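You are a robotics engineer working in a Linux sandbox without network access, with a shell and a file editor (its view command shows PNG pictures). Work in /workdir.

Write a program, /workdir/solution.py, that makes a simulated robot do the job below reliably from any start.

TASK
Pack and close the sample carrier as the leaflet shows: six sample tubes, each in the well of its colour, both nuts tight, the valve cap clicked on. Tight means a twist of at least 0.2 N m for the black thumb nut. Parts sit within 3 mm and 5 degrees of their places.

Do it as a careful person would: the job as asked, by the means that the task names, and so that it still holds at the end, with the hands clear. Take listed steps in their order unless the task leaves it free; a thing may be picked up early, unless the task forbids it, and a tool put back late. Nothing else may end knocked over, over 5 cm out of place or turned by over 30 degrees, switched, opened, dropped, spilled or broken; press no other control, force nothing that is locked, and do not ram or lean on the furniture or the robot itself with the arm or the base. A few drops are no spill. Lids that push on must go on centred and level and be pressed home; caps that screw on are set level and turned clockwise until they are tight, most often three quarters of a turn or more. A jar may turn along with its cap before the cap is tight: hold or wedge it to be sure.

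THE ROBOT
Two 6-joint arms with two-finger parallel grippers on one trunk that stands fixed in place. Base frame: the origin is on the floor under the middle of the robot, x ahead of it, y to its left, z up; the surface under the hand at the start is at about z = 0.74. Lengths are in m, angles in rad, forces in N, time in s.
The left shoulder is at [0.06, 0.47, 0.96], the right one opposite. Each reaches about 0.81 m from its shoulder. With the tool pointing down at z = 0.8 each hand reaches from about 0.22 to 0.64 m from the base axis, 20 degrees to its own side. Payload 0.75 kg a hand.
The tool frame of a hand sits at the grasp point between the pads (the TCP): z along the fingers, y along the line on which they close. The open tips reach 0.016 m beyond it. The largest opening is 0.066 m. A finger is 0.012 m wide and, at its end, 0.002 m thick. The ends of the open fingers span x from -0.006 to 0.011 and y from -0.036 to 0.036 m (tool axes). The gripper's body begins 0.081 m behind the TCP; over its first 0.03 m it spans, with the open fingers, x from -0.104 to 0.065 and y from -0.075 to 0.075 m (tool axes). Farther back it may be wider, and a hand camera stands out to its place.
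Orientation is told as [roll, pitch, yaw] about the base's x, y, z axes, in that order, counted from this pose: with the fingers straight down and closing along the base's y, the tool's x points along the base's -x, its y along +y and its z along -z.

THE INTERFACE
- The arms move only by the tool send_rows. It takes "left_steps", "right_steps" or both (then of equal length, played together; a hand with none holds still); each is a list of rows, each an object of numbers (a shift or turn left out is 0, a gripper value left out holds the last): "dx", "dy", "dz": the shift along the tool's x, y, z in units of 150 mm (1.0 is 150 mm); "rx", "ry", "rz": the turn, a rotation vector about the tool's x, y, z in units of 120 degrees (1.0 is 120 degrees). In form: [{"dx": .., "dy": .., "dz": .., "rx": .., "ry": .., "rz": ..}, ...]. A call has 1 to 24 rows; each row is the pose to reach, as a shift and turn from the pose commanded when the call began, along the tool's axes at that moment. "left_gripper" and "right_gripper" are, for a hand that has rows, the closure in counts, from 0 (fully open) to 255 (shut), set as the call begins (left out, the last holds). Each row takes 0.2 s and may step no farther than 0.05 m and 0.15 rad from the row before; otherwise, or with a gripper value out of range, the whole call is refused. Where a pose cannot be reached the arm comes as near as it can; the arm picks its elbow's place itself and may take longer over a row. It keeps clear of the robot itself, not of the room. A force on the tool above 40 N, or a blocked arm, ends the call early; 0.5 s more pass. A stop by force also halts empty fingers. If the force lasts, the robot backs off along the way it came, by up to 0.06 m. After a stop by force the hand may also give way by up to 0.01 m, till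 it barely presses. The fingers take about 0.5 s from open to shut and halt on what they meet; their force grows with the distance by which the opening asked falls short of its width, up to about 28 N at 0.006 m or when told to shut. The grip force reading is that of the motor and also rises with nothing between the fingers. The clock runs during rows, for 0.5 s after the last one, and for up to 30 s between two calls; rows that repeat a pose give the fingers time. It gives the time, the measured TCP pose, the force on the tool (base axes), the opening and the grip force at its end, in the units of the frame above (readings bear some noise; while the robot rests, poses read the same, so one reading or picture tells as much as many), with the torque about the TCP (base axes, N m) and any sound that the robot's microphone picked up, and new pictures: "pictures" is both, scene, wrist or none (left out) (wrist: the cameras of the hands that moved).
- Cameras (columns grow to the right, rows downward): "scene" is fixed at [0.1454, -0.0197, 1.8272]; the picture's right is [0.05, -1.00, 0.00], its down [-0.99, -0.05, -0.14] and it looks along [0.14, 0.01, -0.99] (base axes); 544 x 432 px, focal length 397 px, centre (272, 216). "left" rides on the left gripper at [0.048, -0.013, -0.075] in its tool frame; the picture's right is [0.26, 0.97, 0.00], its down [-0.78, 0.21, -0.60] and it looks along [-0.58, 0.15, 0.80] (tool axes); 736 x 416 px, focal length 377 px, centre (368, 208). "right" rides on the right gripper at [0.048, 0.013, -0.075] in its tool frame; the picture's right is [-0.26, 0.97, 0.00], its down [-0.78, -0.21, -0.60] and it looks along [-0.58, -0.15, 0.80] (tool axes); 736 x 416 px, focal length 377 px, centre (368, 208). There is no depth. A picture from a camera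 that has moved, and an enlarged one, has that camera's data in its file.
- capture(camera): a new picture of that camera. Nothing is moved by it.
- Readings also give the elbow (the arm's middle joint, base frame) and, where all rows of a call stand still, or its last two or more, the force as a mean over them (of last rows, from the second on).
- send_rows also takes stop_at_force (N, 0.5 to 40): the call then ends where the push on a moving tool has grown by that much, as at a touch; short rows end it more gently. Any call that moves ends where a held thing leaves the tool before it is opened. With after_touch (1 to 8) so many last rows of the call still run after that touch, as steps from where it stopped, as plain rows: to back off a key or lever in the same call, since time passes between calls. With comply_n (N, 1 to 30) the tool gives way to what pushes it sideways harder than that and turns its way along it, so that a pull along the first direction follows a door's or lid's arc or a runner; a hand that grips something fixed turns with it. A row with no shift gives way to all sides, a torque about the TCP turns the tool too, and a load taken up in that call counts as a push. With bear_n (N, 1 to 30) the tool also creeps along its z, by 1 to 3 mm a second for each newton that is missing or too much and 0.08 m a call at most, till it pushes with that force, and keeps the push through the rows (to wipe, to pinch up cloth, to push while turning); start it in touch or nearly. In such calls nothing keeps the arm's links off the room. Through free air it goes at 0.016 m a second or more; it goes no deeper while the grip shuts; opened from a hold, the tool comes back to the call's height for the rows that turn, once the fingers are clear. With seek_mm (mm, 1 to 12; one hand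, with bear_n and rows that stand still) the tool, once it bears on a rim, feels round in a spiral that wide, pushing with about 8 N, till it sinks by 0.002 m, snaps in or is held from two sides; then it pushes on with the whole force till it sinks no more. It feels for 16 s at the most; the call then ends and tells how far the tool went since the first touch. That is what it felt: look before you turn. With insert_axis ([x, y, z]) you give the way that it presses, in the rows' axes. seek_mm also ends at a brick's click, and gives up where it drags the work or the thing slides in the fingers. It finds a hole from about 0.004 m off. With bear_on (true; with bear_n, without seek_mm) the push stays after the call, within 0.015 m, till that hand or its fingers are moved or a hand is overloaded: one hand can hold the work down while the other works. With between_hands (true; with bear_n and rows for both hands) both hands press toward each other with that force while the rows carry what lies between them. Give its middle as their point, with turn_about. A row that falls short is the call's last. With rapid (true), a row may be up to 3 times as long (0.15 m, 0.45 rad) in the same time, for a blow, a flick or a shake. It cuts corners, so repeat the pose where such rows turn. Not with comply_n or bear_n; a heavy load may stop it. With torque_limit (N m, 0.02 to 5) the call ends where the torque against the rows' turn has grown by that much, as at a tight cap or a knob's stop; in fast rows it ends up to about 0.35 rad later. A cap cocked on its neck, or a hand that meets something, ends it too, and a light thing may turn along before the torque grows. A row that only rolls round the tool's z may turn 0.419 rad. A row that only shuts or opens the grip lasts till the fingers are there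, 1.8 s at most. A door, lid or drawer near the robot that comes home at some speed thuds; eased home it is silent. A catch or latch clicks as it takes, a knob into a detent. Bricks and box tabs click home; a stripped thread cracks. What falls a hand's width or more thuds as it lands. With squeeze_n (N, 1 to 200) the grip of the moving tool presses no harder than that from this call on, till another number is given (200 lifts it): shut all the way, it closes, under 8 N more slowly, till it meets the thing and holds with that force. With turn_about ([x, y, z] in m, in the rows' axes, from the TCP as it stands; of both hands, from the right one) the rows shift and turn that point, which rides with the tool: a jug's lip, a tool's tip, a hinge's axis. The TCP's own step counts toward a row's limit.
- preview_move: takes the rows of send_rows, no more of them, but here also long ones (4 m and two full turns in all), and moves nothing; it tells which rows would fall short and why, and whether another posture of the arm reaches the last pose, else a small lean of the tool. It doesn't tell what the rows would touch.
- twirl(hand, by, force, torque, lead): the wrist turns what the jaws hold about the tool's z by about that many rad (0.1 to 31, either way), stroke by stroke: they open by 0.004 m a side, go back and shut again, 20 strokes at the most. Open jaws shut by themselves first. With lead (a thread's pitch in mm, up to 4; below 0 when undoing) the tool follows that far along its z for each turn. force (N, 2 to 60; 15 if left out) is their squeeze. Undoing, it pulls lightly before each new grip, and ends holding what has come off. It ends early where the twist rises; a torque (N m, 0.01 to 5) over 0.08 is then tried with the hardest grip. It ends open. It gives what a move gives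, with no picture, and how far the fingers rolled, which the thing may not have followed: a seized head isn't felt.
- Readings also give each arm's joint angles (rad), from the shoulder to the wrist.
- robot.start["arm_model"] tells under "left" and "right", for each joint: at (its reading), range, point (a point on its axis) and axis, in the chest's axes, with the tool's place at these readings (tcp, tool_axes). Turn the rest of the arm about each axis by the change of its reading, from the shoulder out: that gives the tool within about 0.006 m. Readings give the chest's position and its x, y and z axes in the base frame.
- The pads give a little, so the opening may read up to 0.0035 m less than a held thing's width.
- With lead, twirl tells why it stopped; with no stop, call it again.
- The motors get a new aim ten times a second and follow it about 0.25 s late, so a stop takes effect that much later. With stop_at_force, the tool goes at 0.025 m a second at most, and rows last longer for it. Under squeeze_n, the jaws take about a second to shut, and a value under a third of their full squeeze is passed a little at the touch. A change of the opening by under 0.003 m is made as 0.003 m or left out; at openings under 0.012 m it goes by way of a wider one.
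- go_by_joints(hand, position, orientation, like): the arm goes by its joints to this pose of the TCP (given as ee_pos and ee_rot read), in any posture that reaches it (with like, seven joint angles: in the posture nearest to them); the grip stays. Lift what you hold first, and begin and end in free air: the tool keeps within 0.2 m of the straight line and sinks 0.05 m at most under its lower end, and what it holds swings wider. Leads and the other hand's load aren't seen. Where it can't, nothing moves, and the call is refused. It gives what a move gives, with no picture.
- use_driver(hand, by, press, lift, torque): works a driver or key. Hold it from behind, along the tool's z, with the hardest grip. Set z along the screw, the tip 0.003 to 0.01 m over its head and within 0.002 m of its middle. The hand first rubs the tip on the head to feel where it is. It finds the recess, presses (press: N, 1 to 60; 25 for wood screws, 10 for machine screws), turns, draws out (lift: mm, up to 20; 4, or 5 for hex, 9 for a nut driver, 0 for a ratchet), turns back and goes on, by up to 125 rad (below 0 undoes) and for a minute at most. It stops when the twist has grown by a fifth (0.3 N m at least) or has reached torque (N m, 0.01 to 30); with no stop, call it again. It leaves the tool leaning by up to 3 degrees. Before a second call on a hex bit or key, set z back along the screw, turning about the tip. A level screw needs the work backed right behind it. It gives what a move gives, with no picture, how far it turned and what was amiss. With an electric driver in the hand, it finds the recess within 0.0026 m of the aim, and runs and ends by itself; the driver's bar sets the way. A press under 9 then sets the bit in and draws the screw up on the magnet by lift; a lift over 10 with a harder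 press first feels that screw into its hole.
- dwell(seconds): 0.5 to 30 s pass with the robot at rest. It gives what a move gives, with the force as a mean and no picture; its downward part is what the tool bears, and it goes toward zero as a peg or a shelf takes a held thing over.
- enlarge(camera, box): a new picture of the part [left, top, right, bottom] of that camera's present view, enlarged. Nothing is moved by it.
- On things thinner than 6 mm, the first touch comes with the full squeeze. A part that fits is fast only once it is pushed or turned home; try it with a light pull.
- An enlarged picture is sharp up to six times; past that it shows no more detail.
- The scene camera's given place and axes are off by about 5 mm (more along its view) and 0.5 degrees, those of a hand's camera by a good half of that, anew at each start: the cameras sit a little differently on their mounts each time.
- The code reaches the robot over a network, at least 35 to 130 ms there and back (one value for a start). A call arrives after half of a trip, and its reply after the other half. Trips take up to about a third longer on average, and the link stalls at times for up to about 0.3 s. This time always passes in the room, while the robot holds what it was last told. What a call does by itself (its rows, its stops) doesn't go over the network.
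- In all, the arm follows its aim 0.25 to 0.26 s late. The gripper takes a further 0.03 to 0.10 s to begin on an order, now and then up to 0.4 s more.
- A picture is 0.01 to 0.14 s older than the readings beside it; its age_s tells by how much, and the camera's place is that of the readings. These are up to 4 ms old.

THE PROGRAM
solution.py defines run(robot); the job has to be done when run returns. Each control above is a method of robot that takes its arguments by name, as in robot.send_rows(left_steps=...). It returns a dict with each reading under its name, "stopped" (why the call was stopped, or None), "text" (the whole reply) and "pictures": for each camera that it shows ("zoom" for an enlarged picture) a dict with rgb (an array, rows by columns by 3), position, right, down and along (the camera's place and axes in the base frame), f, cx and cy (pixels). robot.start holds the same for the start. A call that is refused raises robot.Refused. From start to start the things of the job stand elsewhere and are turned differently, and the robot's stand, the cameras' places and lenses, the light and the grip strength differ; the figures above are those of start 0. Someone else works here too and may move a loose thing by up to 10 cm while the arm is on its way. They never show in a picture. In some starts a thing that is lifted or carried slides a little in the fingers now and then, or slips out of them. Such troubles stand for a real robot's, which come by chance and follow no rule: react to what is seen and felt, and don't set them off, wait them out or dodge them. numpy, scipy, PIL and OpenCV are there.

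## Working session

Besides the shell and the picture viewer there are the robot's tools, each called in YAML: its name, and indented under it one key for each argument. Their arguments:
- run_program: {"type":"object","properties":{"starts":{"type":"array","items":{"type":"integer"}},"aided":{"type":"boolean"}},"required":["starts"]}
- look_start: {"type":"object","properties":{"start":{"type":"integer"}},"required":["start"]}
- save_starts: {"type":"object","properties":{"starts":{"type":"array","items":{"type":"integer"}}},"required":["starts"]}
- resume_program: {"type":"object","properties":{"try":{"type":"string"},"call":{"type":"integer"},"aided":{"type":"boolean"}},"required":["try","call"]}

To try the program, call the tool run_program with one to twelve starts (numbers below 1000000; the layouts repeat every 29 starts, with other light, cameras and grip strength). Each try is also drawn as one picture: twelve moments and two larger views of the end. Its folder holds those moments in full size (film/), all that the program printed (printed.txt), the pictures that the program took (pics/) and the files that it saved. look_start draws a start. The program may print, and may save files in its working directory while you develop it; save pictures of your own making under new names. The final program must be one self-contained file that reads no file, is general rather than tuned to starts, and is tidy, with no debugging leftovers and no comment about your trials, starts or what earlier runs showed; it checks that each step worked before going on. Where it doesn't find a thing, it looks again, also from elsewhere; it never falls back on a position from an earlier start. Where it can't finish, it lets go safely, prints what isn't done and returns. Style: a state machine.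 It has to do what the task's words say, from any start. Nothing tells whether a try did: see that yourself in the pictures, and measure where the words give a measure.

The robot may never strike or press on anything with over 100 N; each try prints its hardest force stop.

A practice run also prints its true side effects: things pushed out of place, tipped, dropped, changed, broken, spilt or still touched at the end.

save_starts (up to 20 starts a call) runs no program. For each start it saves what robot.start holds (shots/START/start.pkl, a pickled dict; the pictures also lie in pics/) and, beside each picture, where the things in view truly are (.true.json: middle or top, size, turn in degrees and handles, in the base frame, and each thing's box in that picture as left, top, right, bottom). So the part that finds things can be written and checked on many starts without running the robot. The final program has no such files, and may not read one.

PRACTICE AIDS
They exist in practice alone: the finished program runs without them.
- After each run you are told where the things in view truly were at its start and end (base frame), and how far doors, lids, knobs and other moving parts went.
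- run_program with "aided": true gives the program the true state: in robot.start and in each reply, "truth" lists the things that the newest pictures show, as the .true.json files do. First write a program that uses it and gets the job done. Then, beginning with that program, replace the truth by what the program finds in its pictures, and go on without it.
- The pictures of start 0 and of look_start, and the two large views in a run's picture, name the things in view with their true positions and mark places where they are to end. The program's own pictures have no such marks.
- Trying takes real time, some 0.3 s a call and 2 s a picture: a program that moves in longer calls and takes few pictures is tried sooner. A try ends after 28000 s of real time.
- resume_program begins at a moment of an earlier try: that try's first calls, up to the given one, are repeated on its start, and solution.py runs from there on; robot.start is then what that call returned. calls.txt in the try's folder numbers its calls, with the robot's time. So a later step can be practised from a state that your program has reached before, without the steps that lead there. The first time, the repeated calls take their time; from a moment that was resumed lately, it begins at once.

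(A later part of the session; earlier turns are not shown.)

View /workdir/v/a.png

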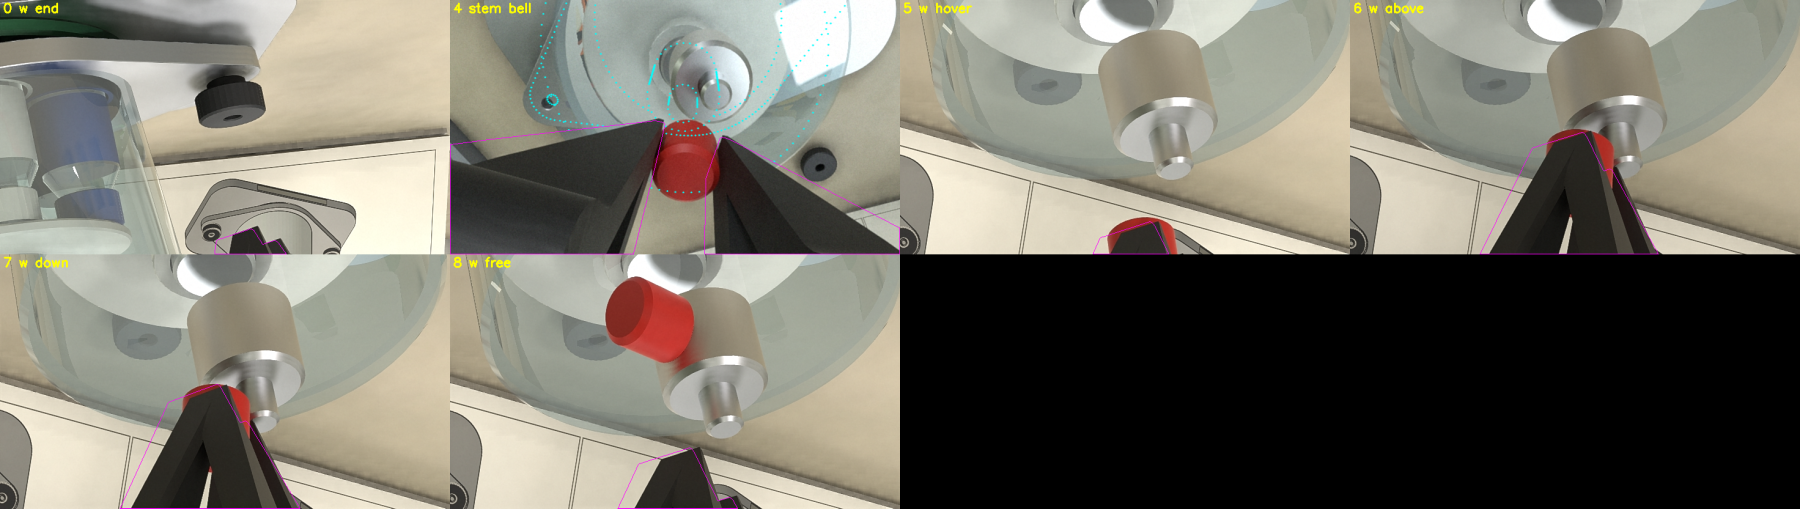

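```bash
cd /workdir; ls; ls src exp runs | head -100; wc -l src/*.py exp/*.py; cat mk.sh
```

```text
__pycache__
exp
lay.py
mk.sh
mont.py
pics
reach.py
runs
sheet.py
shots
solution.py
src
start0
truth.json
v
exp:
a10.py
a11.py
a12.py
a2.py
a3.py
a4.py
a5.py
a6.py
a7.py
a8.py
a9.py
dev.py
e1.py
e10.py
e11.py
e12.py
e2.py
e3.py
e4.py
e5.py
e6.py
e7.py
e8.py
e9.py
lib0.py
p1.py
p2.py
plot.py
pnp.pkl
show.py
t1.py
t2.py
t3.py
t4.py
t5.py
vis0.py

runs:
002_start1
004_start2
005_start2
006_start0
006_start1
006_start8
007_start0
007_start1
008_start3
009_start0
009_start1
010_start0
011_start0
012_start6
013_start6
014_start0
014_start2
015_start0
016_start13
016_start2
016_start7
017_start7
018_start7
019_start7

src:
a_head.py
b_arm.py
c_vision.py
d_parts.py
e_eyes.py
f_plan.py
g_hand.py
   103 src/a_head.py
   227 src/b_arm.py
   245 src/c_vision.py
   211 src/d_parts.py
   107 src/e_eyes.py
   132 src/f_plan.py
   205 src/g_hand.py
    12 exp/a10.py
    12 exp/a11.py
    13 exp/a12.py
    17 exp/a2.py
    35 exp/a3.py
    34 exp/a4.py
    28 exp/a5.py
    31 exp/a6.py
    30 exp/a7.py
     9 exp/a8.py
     9 exp/a9.py
   106 exp/dev.py
    23 exp/e1.py
     9 exp/e10.py
    22 exp/e11.py
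    28 exp/e12.py
    29 exp/e2.py
    35 exp/e3.py
    33 exp/e4.py
    18 exp/e5.py
    15 exp/e6.py
    32 exp/e7.py
    24 exp/e8.py
    14 exp/e9.py
    75 exp/lib0.py
    35 exp/p1.py
    23 exp/p2.py
    12 exp/plot.py
    24 exp/show.py
    30 exp/t1.py
     9 exp/t2.py
    43 exp/t3.py
    15 exp/t4.py
    21 exp/t5.py
    59 exp/vis0.py
  2194 total
cat src/[a-h]_*.py exp/dev.py exp/$1.py > solution.py; python3 -m py_compile solution.py
```

```bash
cd /workdir; cat src/a_head.py src/b_arm.py
```

```text
"""Packs and closes the sample carrier with two soft six-joint arms."""
from dataclasses import dataclass, field

import cv2
import numpy as np
from scipy.optimize import least_squares
from scipy.spatial.transform import Rotation

MM = 0.001
DEG = np.pi / 180
TABLE = 0.74
X, Y, Z = np.eye(3)


class Setback(Exception):
    """A step did not work, but may be tried again."""


class GiveUp(Exception):
    """The job cannot be finished."""


# ---------------------------------------------------------------- rigid motions (4 x 4 matrices)

def shift(x=0.0, y=0.0, z=0.0):
    pose = np.eye(4)
    pose[:3, 3] = x, y, z
    return pose


def turn(vector):
    pose = np.eye(4)
    pose[:3, :3] = cv2.Rodrigues(np.asarray(vector, float))[0]
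    return pose


def twist(six):
    return shift(*six[:3]) @ turn(six[3:])


def untwist(pose):
    return np.r_[pose[:3, 3], Rotation.from_matrix(pose[:3, :3]).as_rotvec()]


def inv(pose):
    back = np.eye(4)
    back[:3, :3] = pose[:3, :3].T
    back[:3, 3] = -pose[:3, 3] @ pose[:3, :3]
    return back


def carry(pose, points):
    return np.asarray(points) @ pose[:3, :3].T + pose[:3, 3]


def blend(first, second, share):
    return first @ twist(share * untwist(inv(first) @ second))


def upright(place, yaw=0.0):
    return shift(*place) @ turn(Z * yaw)


def yaw_of(pose):
    return np.arctan2(pose[1, 0], pose[0, 0])


def wrapped(angle, period=2 * np.pi):
    return (angle + period / 2) % period - period / 2


def spun(pose, angle, centre=None):
    """The pose turned about an upright axis through the centre, or through its own origin."""
    centre = pose[:3, 3] if centre is None else centre
    return upright(centre, angle) @ shift(*-centre) @ pose


def tilt_of(pose):
    return np.arccos(np.clip(pose[2, 2], -1, 1))


def pointing(heading, lean=0.0):
    """Tool with its fingers down, leaning toward the heading; the camera is then underneath."""
    return turn(Z * heading) @ turn(Y * (np.pi - lean))


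def unit(vectors):
    return vectors / (np.linalg.norm(vectors, axis=-1, keepdims=True) + 1e-12)


def spokes(angles):
    angles = np.asarray(angles, float)
    return np.stack([np.cos(angles), np.sin(angles), np.zeros_like(angles)], -1)


def flat(vector):
    return float(np.hypot(vector[0], vector[1]))


def around(place, radius, below=0.0, above=0.0):
    ring = np.asarray(place) + radius * spokes(np.arange(8) * np.pi / 4)
    return np.r_[ring - Z * below, ring + Z * above]


# ---------------------------------------------------------------- the arms

ELBOW = np.array([0.05955, 0.0, 0.3])
UPPER_ARM, ELBOW_OFFSET = np.linalg.norm(ELBOW), np.arctan2(ELBOW[0], ELBOW[2])
FOREARM, HAND = 0.3, 0.1997
JOINT_LOW = np.array([-2.2, -1.7, 0.62, -1.5, 0.22, -2.9])
JOINT_HIGH = np.array([2.2, 1.15, 2.7, 1.5, 2.1, 2.9])
SHAKE_LOOSE = np.array([0.004, 0, 0, 0.008, 0.006, 0.012])
FULL_GAP = 0.066
DOWN = turn(Y * np.pi)
ERROR_SIZES = np.r_[[1.2 * DEG] * 3, [3 * DEG] * 3, [4 * MM] * 3, [0.4 * DEG] * 3, [4 * MM] * 3, [0.3 * DEG] * 3]


def links(q):
    upper = turn(Z * q[0]) @ turn(Y * q[1])
    fore = upper @ shift(*ELBOW) @ turn(Y * q[2])
    wrist = fore @ shift(z=FOREARM) @ turn(Z * q[3])
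    return upper, fore, wrist, wrist @ turn(Y * q[4]) @ turn(Z * q[5]) @ shift(z=HAND)


def forward(q):
    return links(q)[3]


def inverse(pose):
    wrist = pose[:3, 3] - HAND * pose[:3, 2]
    bend = np.arccos(np.clip((wrist @ wrist - UPPER_ARM ** 2 - FOREARM ** 2) / (2 * UPPER_ARM * FOREARM), -1, 1))
    slope = np.arctan2(flat(wrist), wrist[2]) - np.arctan2(FOREARM * np.sin(bend), UPPER_ARM + FOREARM * np.cos(bend))
    swing = np.arctan2(wrist[1], wrist[0])
    rest = (turn(Y * -(slope + bend)) @ turn(Z * -swing) @ pose)[:3, :3]
    return np.array([swing, slope - ELBOW_OFFSET, bend + ELBOW_OFFSET, np.arctan2(rest[1, 2], rest[0, 2]),
                     np.arccos(np.clip(rest[2, 2], -1, 1)), np.arctan2(rest[2, 1], -rest[2, 0])])


def joint_axes(q):
    upper, fore, wrist, tool = links(q)
    axes = np.array([Z, upper[:3, 1], upper[:3, 1], fore[:3, 2], wrist[:3, 1], tool[:3, 2]])
    return axes, np.array([0 * Z, 0 * Z, fore[:3, 3]] + [wrist[:3, 3]] * 3), tool


def sag_and_friction(q, load):
    """How far each soft joint hangs past its aim, and how far it trails it while it moves."""
    axes, pivots, tool = joint_axes(q)
    masses = [(0.8, 0.7 * pivots[2], 2), (0.55, pivots[2] + 0.14 * axes[3], 3), (0.15, pivots[3], 3),
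              (0.75, carry(tool, [-0.015, 0, -0.11]), 6), (load, tool[:3, 3], 6)]
    torque = np.zeros(6)
    for mass, centre, borne_by in masses:
        arm = centre - pivots[:borne_by]
        torque[:borne_by] += 9.81 * mass * (arm[:, 0] * axes[:borne_by, 1] - arm[:, 1] * axes[:borne_by, 0])
    friction = np.array([6.0, 1.6, 4.5, 2.5, 3.0, 6.0]) + np.array([0, 1.55, 1.55, 0, 0, 0]) * abs(torque)
    return torque * [0, 2.9, 3.0, 8, 8, 0] / 1000, friction / 1000


class Arm:
    """One arm. Poses are true ones: the errors of its readings are learnt from pictures."""

    def __init__(self, link, side):
        self.link, self.side = link, side
        self.sign = 1 if side == 'left' else -1
        self.shoulder = np.array([0.06, 0.47 * self.sign, 0.96])
        self.errors = np.zeros(18)
        self.ordered = None
        self.way = np.zeros(6)
        self.trim = np.zeros(6)
        self.load = 0.0
        self.goal = self.pose
        self.told_lens = inv(self.pose) @ camera_pose(link.reply['pictures'][side])

    @property
    def q(self):
        """Joint readings, sharpened with the finer reading of the tool's place."""
        reply = self.link.reply
        q = np.array(reply[self.side + '_joint angles'])[[0, 1, 3, 4, 5, 6]] * np.where([1, 0, 0, 1, 0, 1], -self.sign, 1)
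        axes, pivots, tool = joint_axes(q)
        lever = np.cross(axes, tool[:3, 3] - pivots)
        miss = reply[self.side + '_ee_pos'] - self.shoulder - tool[:3, 3]
        return q + np.linalg.solve(lever @ lever.T + 0.04 * np.eye(6), lever @ miss)

    @property
    def pose(self):
        return self.tool_at(self.q)

    @property
    def gap(self):
        return self.link.reply[self.side + '_finger_gap']

    def mount(self, errors):
        return shift(*self.shoulder) @ twist(errors[6:12])

    def tool_at(self, q, errors=None):
        errors = self.errors if errors is None else errors
        return self.mount(errors) @ forward(q + errors[:6])

    def lens(self, errors=None):
        """The hand camera in the tool's frame."""
        return self.told_lens @ twist((self.errors if errors is None else errors)[12:])

    def joints(self, pose):
        return inverse(inv(self.mount(self.errors)) @ pose) - self.errors[:6]

    def margin(self, pose):
        """How far the pose is inside the joints' useful range (rad); below zero it is out of reach."""
        q = self.joints(pose)
        return float(np.minimum(q - JOINT_LOW, JOINT_HIGH - q).min())

    def link_blocks(self):
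        """Points round the upper arm and round the forearm."""
        joints = joint_axes(self.q + self.errors[:6])[1][1:4] + self.shoulder
        ball = 0.042 * np.r_[spokes(np.arange(6) * 60 * DEG), [Z, -Z]]
        return [np.r_[first + ball, second + ball] for first, second in zip(joints, joints[1:])]

    def heading_to(self, place):
        return np.arctan2(place[1] - self.shoulder[1], place[0] - self.shoulder[0])

    def as_read(self, q):
        return shift(*self.shoulder) @ forward(q)

    def jump(self, pose):
        """Goes through free air to a pose, which also tells anew what the motors are aiming at."""
        q = self.joints(pose)
        aim = self.as_read(q - sag_and_friction(q, self.load)[0])
        self.link.call('go_by_joints', hand=self.side, position=aim[:3, 3].tolist(),
                       orientation=Rotation.from_matrix((aim @ inv(DOWN))[:3, :3]).as_euler('xyz').tolist())
        self.ordered, self.goal, self.way, self.trim = aim, pose, np.zeros(6), np.zeros(6)

    def send(self, aims, **options):
        """Plays poses (as the readings would give them) as rows."""
        rows, last = [], self.ordered
        for aim in aims:
            step = untwist(inv(last) @ aim)
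            count = int(max(np.linalg.norm(step[:3]) / 0.048, np.linalg.norm(step[3:]) / 0.145)) + 1
            rows += [blend(last, aim, (i + 1) / count) for i in range(count)]
            last = aim
        while rows:
            steps = [untwist(inv(self.ordered) @ row) / np.repeat([0.15, 120 * DEG], 3) for row in rows[:24]]
            count = next((i for i, step in enumerate(steps) if np.linalg.norm(step[3:]) > 1), len(steps))
            options[self.side + '_steps'] = [dict(zip(('dx', 'dy', 'dz', 'rx', 'ry', 'rz'), step.tolist()))
                                             for step in steps[:count]]
            reply = self.link.call('send_rows', **options)
            self.ordered, rows = rows[count - 1], rows[count:]
            if reply['stopped']:
                self.ordered = self.as_read(self.q)
                self.goal, self.way = self.pose, np.zeros(6)
                return reply['stopped']
        return None

    def aims_for(self, path):
        """Leads each joint along a list of joint angles by its sag and its friction."""
        aims, last = [], self.joints(self.goal)
        for q in path:
            self.way = np.clip(self.way + (q - last) / 0.0015, -1, 1)
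            sag, friction = sag_and_friction(q, self.load)
            aims.append(self.as_read(q - sag + self.way * friction + self.trim))
            last = q
        self.goal = self.tool_at(last)
        return aims

    def straight(self, last, poses, pace):
        """Joint angles along straight lines through the poses, pace metres apart, the last ones twice."""
        path = []
        for pose in poses:
            step = untwist(inv(last) @ pose)
            count = int(max(np.linalg.norm(step[:3]) / pace, np.linalg.norm(step[3:]) / 0.12)) + 1
            path += [self.joints(blend(last, pose, (i + 1) / count)) for i in range(count)]
            last = pose
        return path + path[-1:]

    def line(self, *poses, pace=0.02, **options):
        return self.send(self.aims_for(self.straight(self.goal, poses, pace)), **options)

    def swing(self, pose, pace=0.035):
        """A long move, eased at both ends: straight if the arm can do that, else by the joints."""
        first, last = self.joints(self.goal), self.joints(pose)
        count = int(1.2 * max(np.linalg.norm(pose[:3, 3] - self.goal[:3, 3]) / pace, abs(last - first).max() / 0.13)) + 2
        shares = np.linspace(0, 1, count + 1)[1:]
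        shares -= 0.08 * np.sin(2 * np.pi * shares)
        by_joints = (last - first) @ [1, 0, 0, 0, 0, -1]
        spin = by_joints + wrapped(yaw_of(pose @ inv(self.goal)) - by_joints)
        unspun = spun(pose, -spin)
        poses = [spun(blend(self.goal, unspun, share), share * spin) for share in shares]
        path = np.array([self.joints(step) for step in poses])
        if min(map(self.margin, poses)) < -0.08 or abs(np.diff([first, *path], axis=0)).max() > 0.3:
            path = first + shares[:, None] * (last - first)
        self.trim = np.zeros(6)
        return self.send(self.aims_for([*path, last]))

    def miss(self, point):
        """How far a point that rides with the tool is from where it was sent."""
        return carry(self.pose, point) - carry(self.goal, point)

    def settle(self, pose, points, tolerance, rise=0.008):
        """Comes down to the pose until the points that ride with the tool are that near their places.

        The joints stick, so each try starts afresh from a little way off in all of them.
        """
        for attempt in range(6):
            away = self.joints(shift(z=rise) @ pose) + SHAKE_LOOSE
            self.send(self.aims_for([away] * 2 + self.straight(self.tool_at(away), [pose], 0.004)))
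            miss = max(flat(self.miss(point)) for point in points)
            print('   settle', self.miss(points[0]) * 1000, (self.q - self.joints(pose)) * 1000)
            if miss < tolerance * (1 + attempt / 4):
                break
            self.trim += (0.9 if attempt == 0 else 0.5) * np.clip(self.joints(pose) - self.q, -0.015, 0.015)
        return miss

    def grip(self, gap, rows=4, **options):
        options[self.side + '_gripper'] = int(round(255 * np.clip(1 - gap / FULL_GAP, 0, 1)))
        self.send([self.ordered] * rows, **options)
        return self.gap


class Link:
    """The calls to the robot, and its latest readings."""

    def __init__(self, robot):
        self.robot, self.reply = robot, robot.start

    def call(self, name, **arguments):
        try:
            reply = getattr(self.robot, name)(**arguments)
        except self.robot.Refused as refusal:
            raise Setback(f'{name} was refused: {refusal}')
        if 'left_ee_pos' in reply:
            self.reply = reply
        return reply
```

```bash
cd /workdir; cat src/c_vision.py src/d_parts.py
```

```text
# ---------------------------------------------------------------- pictures and outlines

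def camera_pose(picture):
    pose = shift(*picture['position'])
    pose[:3, :3] = Rotation.from_matrix(np.c_[picture['right'], picture['down'], picture['along']]).as_matrix()
    return pose


class View:
    """A picture with the pose of its camera."""

    def __init__(self, picture, pose=None):
        self.rgb = picture['rgb'].astype(np.float32)
        self.size = np.array(self.rgb.shape[1::-1])
        self.f = picture['f']
        self.centre = np.array([picture['cx'], picture['cy']]) - 0.5
        self.pose = camera_pose(picture) if pose is None else pose
        self.hidden = np.zeros(self.rgb.shape[:2], np.float32)
        self.cues = {}

    @property
    def eye(self):
        return self.pose[:3, 3]

    def pixels(self, points):
        local = carry(inv(self.pose), points)
        return self.centre + self.f * local[..., :2] / np.maximum(local[..., 2:], 1e-3)

    def on_plane(self, pixels, height):
        pixels = np.asarray(pixels, float)
        rays = np.insert((pixels - self.centre) / self.f, 2, 1, -1) @ self.pose[:3, :3].T
        return self.eye + rays * (height - self.eye[2]) / rays[..., 2:]

    def scale(self, point):
        """Pixels to a metre at that point."""
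        return self.f / max(carry(inv(self.pose), point)[2], 0.02)

    def shows(self, pixels):
        inside = ((pixels > 3) & (pixels < self.size - 4)).all(-1)
        return inside & (sample(self.hidden, pixels) == 0)

    def hide(self, points):
        """Marks what lies behind the convex hull of the points."""
        local = carry(inv(self.pose), points)
        front, back = local[local[:, 2] > 0.004], local[local[:, 2] <= 0.004]
        cuts = front[:, None] + (back - front[:, None]) * ((front[:, None, 2:] - 0.004) / (front[:, None, 2:] - back[:, 2:]))
        local = np.r_[front, cuts.reshape(-1, 3)]
        if len(local):
            hull = cv2.convexHull(np.int32(self.centre + self.f * local[:, :2] / local[:, 2:]))
            cv2.fillConvexPoly(self.hidden, hull, 1.0)
            cv2.polylines(self.hidden, [hull], True, 1.0, 5)

    def cue(self, name):
        """The picture as one number a pixel, high where the named quality is."""
        if name not in self.cues:
            self.cues[name] = cv2.GaussianBlur(cue_of(self.rgb, name), (0, 0), 0.7)
        return self.cues[name]


def sample(image, pixels):
    pixels = np.asarray(pixels, np.float32)
    if not pixels.size:
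        return np.zeros(pixels.shape[:-1] + image.shape[2:], np.float32)
    grid = pixels.reshape(-1, pixels.shape[-2] if pixels.ndim > 2 else 1, 2)
    values = cv2.remap(image, grid, None, cv2.INTER_LINEAR, borderMode=cv2.BORDER_REPLICATE)
    return values.reshape(pixels.shape[:-1] + image.shape[2:])


MIXES = dict(red=(1, -1, 0), orange=(0.8, 0, -1), yellow=(0.3, 0.5, -1), green=(-1.2, 1.2, 0), blue=(-1, 0, 1),
             white=(-0.3, 0, 1.3), dark=(-0.3, -0.4, -0.3))


def cue_of(rgb, name):
    if name == 'any':
        return rgb
    return rgb.max(-1) if name == 'bright' else rgb @ np.float32(MIXES[name])


@dataclass
class Edges:
    """Points on a thing's outline, with the way it runs there, its outer side and what marks the inner one."""
    points: np.ndarray
    along: np.ndarray
    outward: np.ndarray
    cues: np.ndarray

    def __getitem__(self, keep):
        return Edges(self.points[keep], self.along[keep], self.outward[keep], self.cues[keep])


def joined(parts):
    return Edges(*(np.concatenate([getattr(part, name) for part in parts])
                   for name in ('points', 'along', 'outward', 'cues')))


def circle(centre, radius, cue, side=1):
    count = int(np.clip(radius / (0.4 * MM), 16, 90))
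    rays = spokes(np.arange(count) * 2 * np.pi / count)
    return Edges(centre + radius * rays, np.cross(Z, rays), side * rays, np.full(count, cue, object))


def band(eye, radius, low, high, cue, closed='', at=0 * Z):
    """The outline of a cylinder's wall, and of its 'top' and 'bottom' where these look the same."""
    eye, parts = eye - at, []
    for end, height, way in (('top', high, 1), ('bottom', low, -1)):
        rim = circle(at + Z * height, radius, cue)
        facing = rim.outward @ eye > radius
        if end in closed and way * (eye[2] - height) > 0:
            parts.append(rim[~facing])
        else:
            rim.outward[:] = way * Z
            parts.append(rim[facing])
    if flat(eye) > 1.3 * radius:
        count = int(np.clip((high - low) / (1.2 * MM), 3, 24))
        rays = np.repeat(spokes(np.arctan2(eye[1], eye[0]) + np.arccos(radius / flat(eye)) * np.array([1, -1])), count, 0)
        heights = np.tile(np.linspace(low, high, count + 2)[1:-1], 2)
        parts.append(Edges(at + radius * rays + heights[:, None] * Z, Z + 0 * rays, rays, np.full(2 * count, cue, object)))
    return joined(parts)


def rounded(discs, height, cue):
    """The outline of a belt round discs (x, y, radius), which are listed anticlockwise."""
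    discs, parts = np.array(discs), []
    runs = np.roll(discs, -1, 0) - discs
    normals = np.arctan2(runs[:, 1], runs[:, 0]) - np.arccos(-runs[:, 2] / np.hypot(runs[:, 0], runs[:, 1]))
    for disc, run, before, after in zip(discs, runs, np.roll(normals, 1), normals):
        arc = (after - before) % (2 * np.pi)
        bend, straight = int(arc * disc[2] / (2.5 * MM)), int(flat(run) / (4 * MM))
        rays = spokes(np.r_[before + arc * np.arange(bend) / bend, [after] * straight])
        moved = disc + np.r_[[0] * bend, np.arange(straight) / straight][:, None] * run
        points = np.c_[moved[:, :2], [height] * len(rays)] + moved[:, 2:] * rays
        parts.append(Edges(points, np.cross(Z, rays), rays, np.full(len(rays), cue, object)))
    return joined(parts)


def crosses(points, eye, posts):
    """Whether the line from each point to the eye goes through one of the posts (x, y, radius, low, high)."""
    rays, blocked = eye - points, np.zeros(len(points), bool)
    rise = np.where(abs(rays[:, 2]) < 1e-9, 1e-9, rays[:, 2])
    for x, y, radius, low, high in posts:
        ends = np.sort([(low - points[:, 2]) / rise, (high - points[:, 2]) / rise], 0)
        first, last = np.maximum(ends[0], 0), np.minimum(ends[1], 1)
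        apart = points[:, :2] - [x, y]
        nearest = np.clip(-(apart * rays[:, :2]).sum(1) / (np.square(rays[:, :2]).sum(1) + 1e-12), first, last)
        blocked |= (first < last) & (np.linalg.norm(apart + nearest[:, None] * rays[:, :2], axis=1) < radius)
    return blocked


def in_sight(eye, parts, posts):
    edges = joined(parts)
    return edges[~crosses(edges.points, eye, posts)]


def traced(view, shape, pose):
    """The shape's edges that the view can show, with their pixels and outward normals."""
    edges = shape(carry(inv(pose), view.eye))
    pixels = view.pixels(carry(pose, edges.points))
    along = unit(view.pixels(carry(pose, edges.points + 1e-4 * edges.along)) - pixels)
    normals = along[:, ::-1] * [1, -1]
    outward = view.pixels(carry(pose, edges.points + 1e-4 * edges.outward)) - pixels
    normals *= np.where((normals * outward).sum(1) < 0, -1, 1)[:, None]
    keep = view.shows(pixels)
    return edges[keep], pixels[keep], normals[keep]


def steps_across(view, cues, pixels, normals, width=1.0):
    """How much each edge's cue falls from its inner to its outer side at the pixels (edges x trials x 2)."""
    falls = np.zeros(pixels.shape[:2], np.float32)
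    for name in set(cues):
        mine = cues == name
        image, across = view.cue(name), width * normals[mine, None]
        fall = sample(image, pixels[mine] - across) - sample(image, pixels[mine] + across)
        falls[mine] = fall if fall.ndim == 2 else np.linalg.norm(fall, axis=-1) / 1.7
    return falls


def match(view, shape, pose, reach):
    """Seeks each edge of the shape across its run, within reach metres."""
    edges, pixels, normals = traced(view, shape, pose)
    span = max(reach * view.scale(pose[:3, 3]), 2.0)
    offsets = np.linspace(-span, span, 2 * int(span * 1.5) + 1)
    trials = pixels[:, None] + normals[:, None] * offsets[:, None]
    falls = steps_across(view, edges.cues, trials, normals) * view.shows(trials)
    inner = falls[:, 1:-1]
    peaks = np.where((inner >= falls[:, :-2]) & (inner >= falls[:, 2:]), np.maximum(inner, 0), 0)
    best = (np.sqrt(peaks) * np.exp(-0.7 * (offsets[1:-1] / span) ** 2)).argmax(1) + 1
    rows = np.arange(len(best))
    before, top, after = falls[rows, best - 1], falls[rows, best], falls[rows, best + 1]
    found = offsets[best] + (offsets[1] - offsets[0]) * np.clip((before - after) / (2 * (before - 2 * top + after) - 1e-6), -1, 1)
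    weights = np.clip((peaks[rows, best - 1] - 5) / 15, 0, 1)
    return edges.points, pixels + normals * found[:, None], normals, weights, span


@dataclass
class Fit:
    pose: np.ndarray
    information: np.ndarray
    support: float
    count: int


def refine(views, shape, guess, slack, reaches=(2, 1.2, 0.7, 0.5), start=None):
    """The pose near the guess that lays the shape's edges on those in the views.

    slack: how far the guess may be off along and about the shape's own axes; reaches are in mm.
    """
    pose, prior = guess if start is None else start, 1 / np.square(slack)
    for reach in reaches:
        matches = [(view, *match(view, shape, pose, reach * MM)) for view in views]
        for _ in range(3):
            information, pull = np.zeros((6, 6)), -prior * untwist(inv(guess) @ pose)
            agreeing = total = 0
            for view, points, targets, normals, weights, span in matches:
                seen = inv(view.pose) @ pose
                local = carry(seen, points)
                slope = local[:, :2] / local[:, 2:]
                miss = ((targets - view.centre - view.f * slope) * normals).sum(1)
                push = np.c_[normals, -(normals * slope).sum(1)] * view.f / local[:, 2:] @ seen[:3, :3]
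                lever = np.c_[push, np.cross(points, push)]
                trust = weights / (1 + (miss / max(0.5, span / 4)) ** 2)
                information += lever.T @ (lever * trust[:, None])
                pull += lever.T @ (trust * miss)
                agreeing += (weights * (abs(miss) < max(1.0, 0.25 * MM * view.scale(pose[:3, 3])))).sum()
                total += len(points)
            pose = pose @ twist(np.linalg.solve(information + np.diag(prior), pull))
    return Fit(pose, information, agreeing / max(total, 1), total)


def slide(view, shape, pose, window, grain):
    """The best sideways shift of the shape in the picture, within window metres, and its score."""
    edges, pixels, normals = traced(view, shape, pose)
    if len(pixels) < 10:
        return 0.0, pose
    scale = view.scale(pose[:3, 3])
    stride = max(grain * scale, 1.0)
    ticks = np.arange(-int(window * scale / stride), int(window * scale / stride) + 1) * stride
    shifts = np.stack(np.meshgrid(ticks, ticks), -1).reshape(-1, 2)
    few = slice(None, None, len(pixels) // 150 + 1)
    falls = steps_across(view, edges.cues[few], pixels[few, None] + shifts, normals[few], stride)
    scores = np.clip(falls, -10, 40).mean(0)
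    before = unit(carry(inv(view.pose), pose[:3, 3]))
    after = unit(before / before[2] + np.append(shifts[scores.argmax()], 0) / view.f)
    return float(scores.max()), view.pose @ turn(np.cross(before, after)) @ inv(view.pose) @ pose


# ---------------------------------------------------------------- the parts (origins under their middles)

PLATE_TOP, BLOCK_TOP, WELL_FLOOR, STUD_TOP = 0.015, 0.033, 0.017, 0.038
WELLS = 0.035 * spokes((30 + 60 * np.arange(6)) * DEG)
STUDS = np.array([[0.095, 0, 0], [-0.095, 0, 0]])
COLOURS = ('red', 'yellow', 'green', 'blue', 'white', 'orange')


def post(radius, low, high, at=0 * Z):
    return at[0], at[1], radius, low, high


def cores(posts):
    """The posts a little shrunk, so that they do not hide their own edges."""
    return [(x, y, radius - 0.5 * MM, low + 0.4 * MM, high - 0.6 * MM) for x, y, radius, low, high in posts]


def slab(length, width, height, radius):
    """Posts that fill a rounded box."""
    xs, ys = (np.linspace(radius - size / 2, size / 2 - radius, int(size / radius)) for size in (length, width))
    return [(x, y, radius, 0, height) for x in xs for y in ys]


def corners(length, width, radius):
    return [(x * (length / 2 - radius), y * (width / 2 - radius), radius) for x, y in ((1, 1), (-1, 1), (-1, -1), (1, -1))]


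def well_rings(eye):
    return joined([circle(well + Z * 0.0334, radius, 'bright', side) for well in WELLS
                   for radius, side in ((0.0170, 1), (0.0151, -1))])


BASE_POSTS = [post(0.052, 0, BLOCK_TOP)] + [post(0.003, 0, STUD_TOP, stud) for stud in STUDS]


def base_shape(eye):
    studs = [band(eye, 0.0029, PLATE_TOP, 0.0374, 'any', 'top', stud) for stud in STUDS]
    return in_sight(eye, [well_rings(eye), rounded(corners(0.228, 0.136, 0.03), PLATE_TOP, 'any'), *studs,
                          band(eye, 0.0519, PLATE_TOP, BLOCK_TOP, 'dark', 'top')], cores(BASE_POSTS))


GASKET_WALL = 0.0563
GASKET_POSTS = [post(0.005, 0, 0.006, GASKET_WALL * ray) for ray in spokes(np.arange(48) * 7.5 * DEG)]


def gasket_shape(eye):
    inner = circle(Z * 0.0055, 0.0526, 'green', -1)
    inner.points[inner.outward @ eye > -0.0526, 2] = 0.0005
    return joined([band(eye, 0.0598, 0.0005, 0.0055, 'green', 'top bottom'), inner])


TUBE_POSTS = [post(0.0137, 0, 0.043), post(0.0114, 0.043, 0.062)]


def tube_shape(cue):
    def shape(eye):
        return in_sight(eye, [band(eye, 0.01135, 0.0508, 0.0615, cue, 'top'), band(eye, 0.0137, 0.0173, 0.0413, cue)],
                        cores([post(0.0137, 0, 0.0413), post(0.01135, 0.0508, 0.062)]))
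    return shape


def desiccant_shape(eye):
    return in_sight(eye, [band(eye, 0.0105, 0.0002, 0.0099, 'any'), band(eye, 0.0105, 0.0099, 0.0738, 'any'),
                          band(eye, 0.0105, 0.0738, 0.0836, 'any'), circle(Z * 0.084, 0.010, 'any')],
                    cores([post(0.0105, 0, 0.084)]))


KEEPER_POSTS = [post(0.047, 0, 0.003), post(0.016, 0.003, 0.019)]


def keeper_shape(eye):
    return in_sight(eye, [circle(Z * 0.003, 0.0471, 'any'), circle(Z * 0.019, 0.0158, 'any'),
                          circle(Z * 0.019, 0.0114, 'dark')], cores(KEEPER_POSTS[1:]))


FLANGE_TOP, BELL_SEAT = 0.008, 0.021
KNOB_POSTS = [post(0.013, 0.086, 0.111), post(0.005, 0.111, 0.121)]
BELL_POSTS = [post(0.057, 0, 0.086), *KNOB_POSTS] + [post(0.064 - 0.05 * share, 0, FLANGE_TOP, stud * share)
                                                     for stud in STUDS for share in (0, 0.4, 0.7, 1)]


def flange_shape(eye):
    outline = rounded([(0.095, 0, 0.0139), (0, 0, 0.064), (-0.095, 0, 0.0139), (0, 0, 0.064)], FLANGE_TOP, 'any')
    holes = [circle(stud + Z * FLANGE_TOP, 0.0033, 'dark') for stud in STUDS]
    return in_sight(eye, [outline, *holes, circle(Z * FLANGE_TOP, 0.053, 'bright', -1)], cores(KNOB_POSTS))


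def bell_shape(eye):
    return joined([flange_shape(eye), in_sight(eye, [
        circle(Z * 0.0864, 0.057, 'any'), band(eye, 0.0128, 0.0864, 0.1105, 'any', 'top'),
        band(eye, 0.0049, 0.111, 0.1205, 'any', 'top')], cores(KNOB_POSTS))])


def nut_shape(eye):
    return joined([band(eye, 0.0129, 0.0054, 0.0137, 'dark', 'top'), circle(Z * 0.014, 0.0033, 'dark')])


def cap_shape(eye):
    return band(eye, 0.00847, 0.0, 0.0143, 'red', 'top bottom')


def holder_shape(eye):
    return rounded(corners(0.18, 0.1, 0.008), 0.018, 'any')


@dataclass(eq=False)
class Part:
    """A thing on the table.

    width: across the place that is gripped; tips: how high on it the fingertips come;
    seat and entry: the height of its foot on the base when it is home, and when it first meets its rim;
    play: how far off its axis may be as it enters.
    """
    name: str
    shape: object
    posts: list
    width: float = 0.0
    tips: float = 0.0
    seat: float = 0.0
    entry: float = 0.0
    play: float = 0.6 * MM
    mass: float = 0.02
    pose: np.ndarray = None
    station: np.ndarray = field(default_factory=lambda: np.zeros(3))
    packed: bool = False

    @property
    def height(self):
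        return max(high for *_, high in self.posts)

    @property
    def radius(self):
        return max(np.hypot(x, y) + radius for x, y, radius, *_ in self.posts)

    @property
    def place(self):
        return self.pose[:3, 3]

    def home(self, base):
        return base @ shift(*self.station + Z * self.seat)

    def release(self, base):
        """Where it is let go: the gasket has to fall the last bit, as no finger fits between it and the block."""
        return base @ shift(z=BLOCK_TOP) if self.name == 'gasket' else self.home(base)

    def bounds(self, pose, spare):
        return carry(pose, around(0 * Z, self.radius + spare, spare, self.height + spare))

    def hulls(self, pose, spare=1.5 * MM):
        """Convex sets of points that together hold the part."""
        return [carry(pose, around([x, y, low], 1.08 * radius + spare, spare, high - low + spare))
                for x, y, radius, low, high in self.posts]

    def posts_at(self, pose):
        posts = np.array(self.posts)
        feet = carry(pose, np.c_[posts[:, :2], posts[:, 3]])
        return np.c_[feet[:, :2], posts[:, 2], feet[:, 2], feet[:, 2] + posts[:, 4] - posts[:, 3]]


def all_parts():
    """The parts of the job in the leaflet's order, then the things that are only in the way."""
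    parts = [Part('gasket', gasket_shape, GASKET_POSTS, 0.007, 0.002, PLATE_TOP, BLOCK_TOP),
             *[Part(f'{colour} tube', tube_shape('any' if colour == 'white' else colour), TUBE_POSTS, 0.023, 0.0495,
                    WELL_FLOOR, BLOCK_TOP, 0.9 * MM) for colour in COLOURS],
             Part('desiccant', desiccant_shape, [post(0.011, 0, 0.084)], 0.021, 0.068, WELL_FLOOR, BLOCK_TOP),
             Part('keeper', keeper_shape, KEEPER_POSTS, 0.032, 0.006, WELL_FLOOR + 0.062, WELL_FLOOR + 0.084),
             Part('bell', bell_shape, BELL_POSTS, 0.026, 0.090, BELL_SEAT, STUD_TOP, 0.5 * MM, 0.25),
             *[Part(name, nut_shape, [post(0.013, 0, 0.014)], 0.026, 0.005, BELL_SEAT + FLANGE_TOP, STUD_TOP, 0.5 * MM)
               for name in ('first nut', 'second nut')],
             Part('valve cap', cap_shape, [post(0.0085, 0, 0.016)], 0.017, 0.004, BELL_SEAT + 0.111, BELL_SEAT + 0.121),
             Part('base', base_shape, BASE_POSTS + slab(0.232, 0.14, PLATE_TOP, 0.025)),
             Part('holder', holder_shape, slab(0.186, 0.106, 0.018, 0.02)),
             Part('purple tube', tube_shape('any'), TUBE_POSTS),
             Part('gasket rest', None, [post(0.075, 0, 0.005)])]
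    return {part.name: part for part in parts}


# ---------------------------------------------------------------- the hand's own bulk (tool frame)

TIP = 0.016


def hand_blocks(gap):
    """Convex blocks, each as two rectangles (z, x from, x to, y from, y to)."""
    finger = [(TIP, -0.006, 0.007, 0, 0.002), (-0.032, -0.021, 0.021, 0.002, 0.022),
              (-0.05, -0.027, 0.027, 0.003, 0.027), (-0.072, -0.022, 0.022, 0.003, 0.027)]
    blocks = [((-0.071, -0.022, 0.022, -0.078, 0.078), (-0.098, -0.024, 0.033, -0.078, 0.078)),
              ((-0.098, -0.036, 0.026, -0.03, 0.03), (-0.21, -0.04, 0.04, -0.04, 0.04)),
              ((-0.067, 0.04, 0.066, -0.024, 0.024), (-0.092, 0.04, 0.066, -0.024, 0.024)),
              ((-0.093, -0.112, -0.08, -0.025, 0.025), (-0.137, -0.122, -0.036, -0.025, 0.025))]
    for side in (1, -1):
        levels = [(z, x0, x1, side * (gap / 2 + y0), side * (gap / 2 + y1)) for z, x0, x1, y0, y1 in finger]
        blocks += zip(levels, levels[1:])
    return np.array([[[(x, y, z) for x in (x0, x1) for y in (y0, y1)] for z, x0, x1, y0, y1 in block]
                     for block in blocks]).reshape(-1, 8, 3)


def hand_points(gap):
    """Points along the edges of those blocks."""
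    pairs = [(i, i | bit) for i in range(8) for bit in (1, 2, 4) if not i & bit]
    return np.concatenate([np.linspace(block[i], block[j], int(np.linalg.norm(block[i] - block[j]) / 0.012) + 2)
                           for block in hand_blocks(gap) for i, j in pairs])


def clearance(points, posts):
    """The least distance from the points to the posts."""
    aside = np.hypot(points[:, :1] - posts[:, 0], points[:, 1:2] - posts[:, 1]) - posts[:, 2]
    above = points[:, 2:] - posts[:, 4]
    return float(np.where((aside > 0) & (above > 0), np.hypot(aside, above), np.maximum(aside, above)).min())
```

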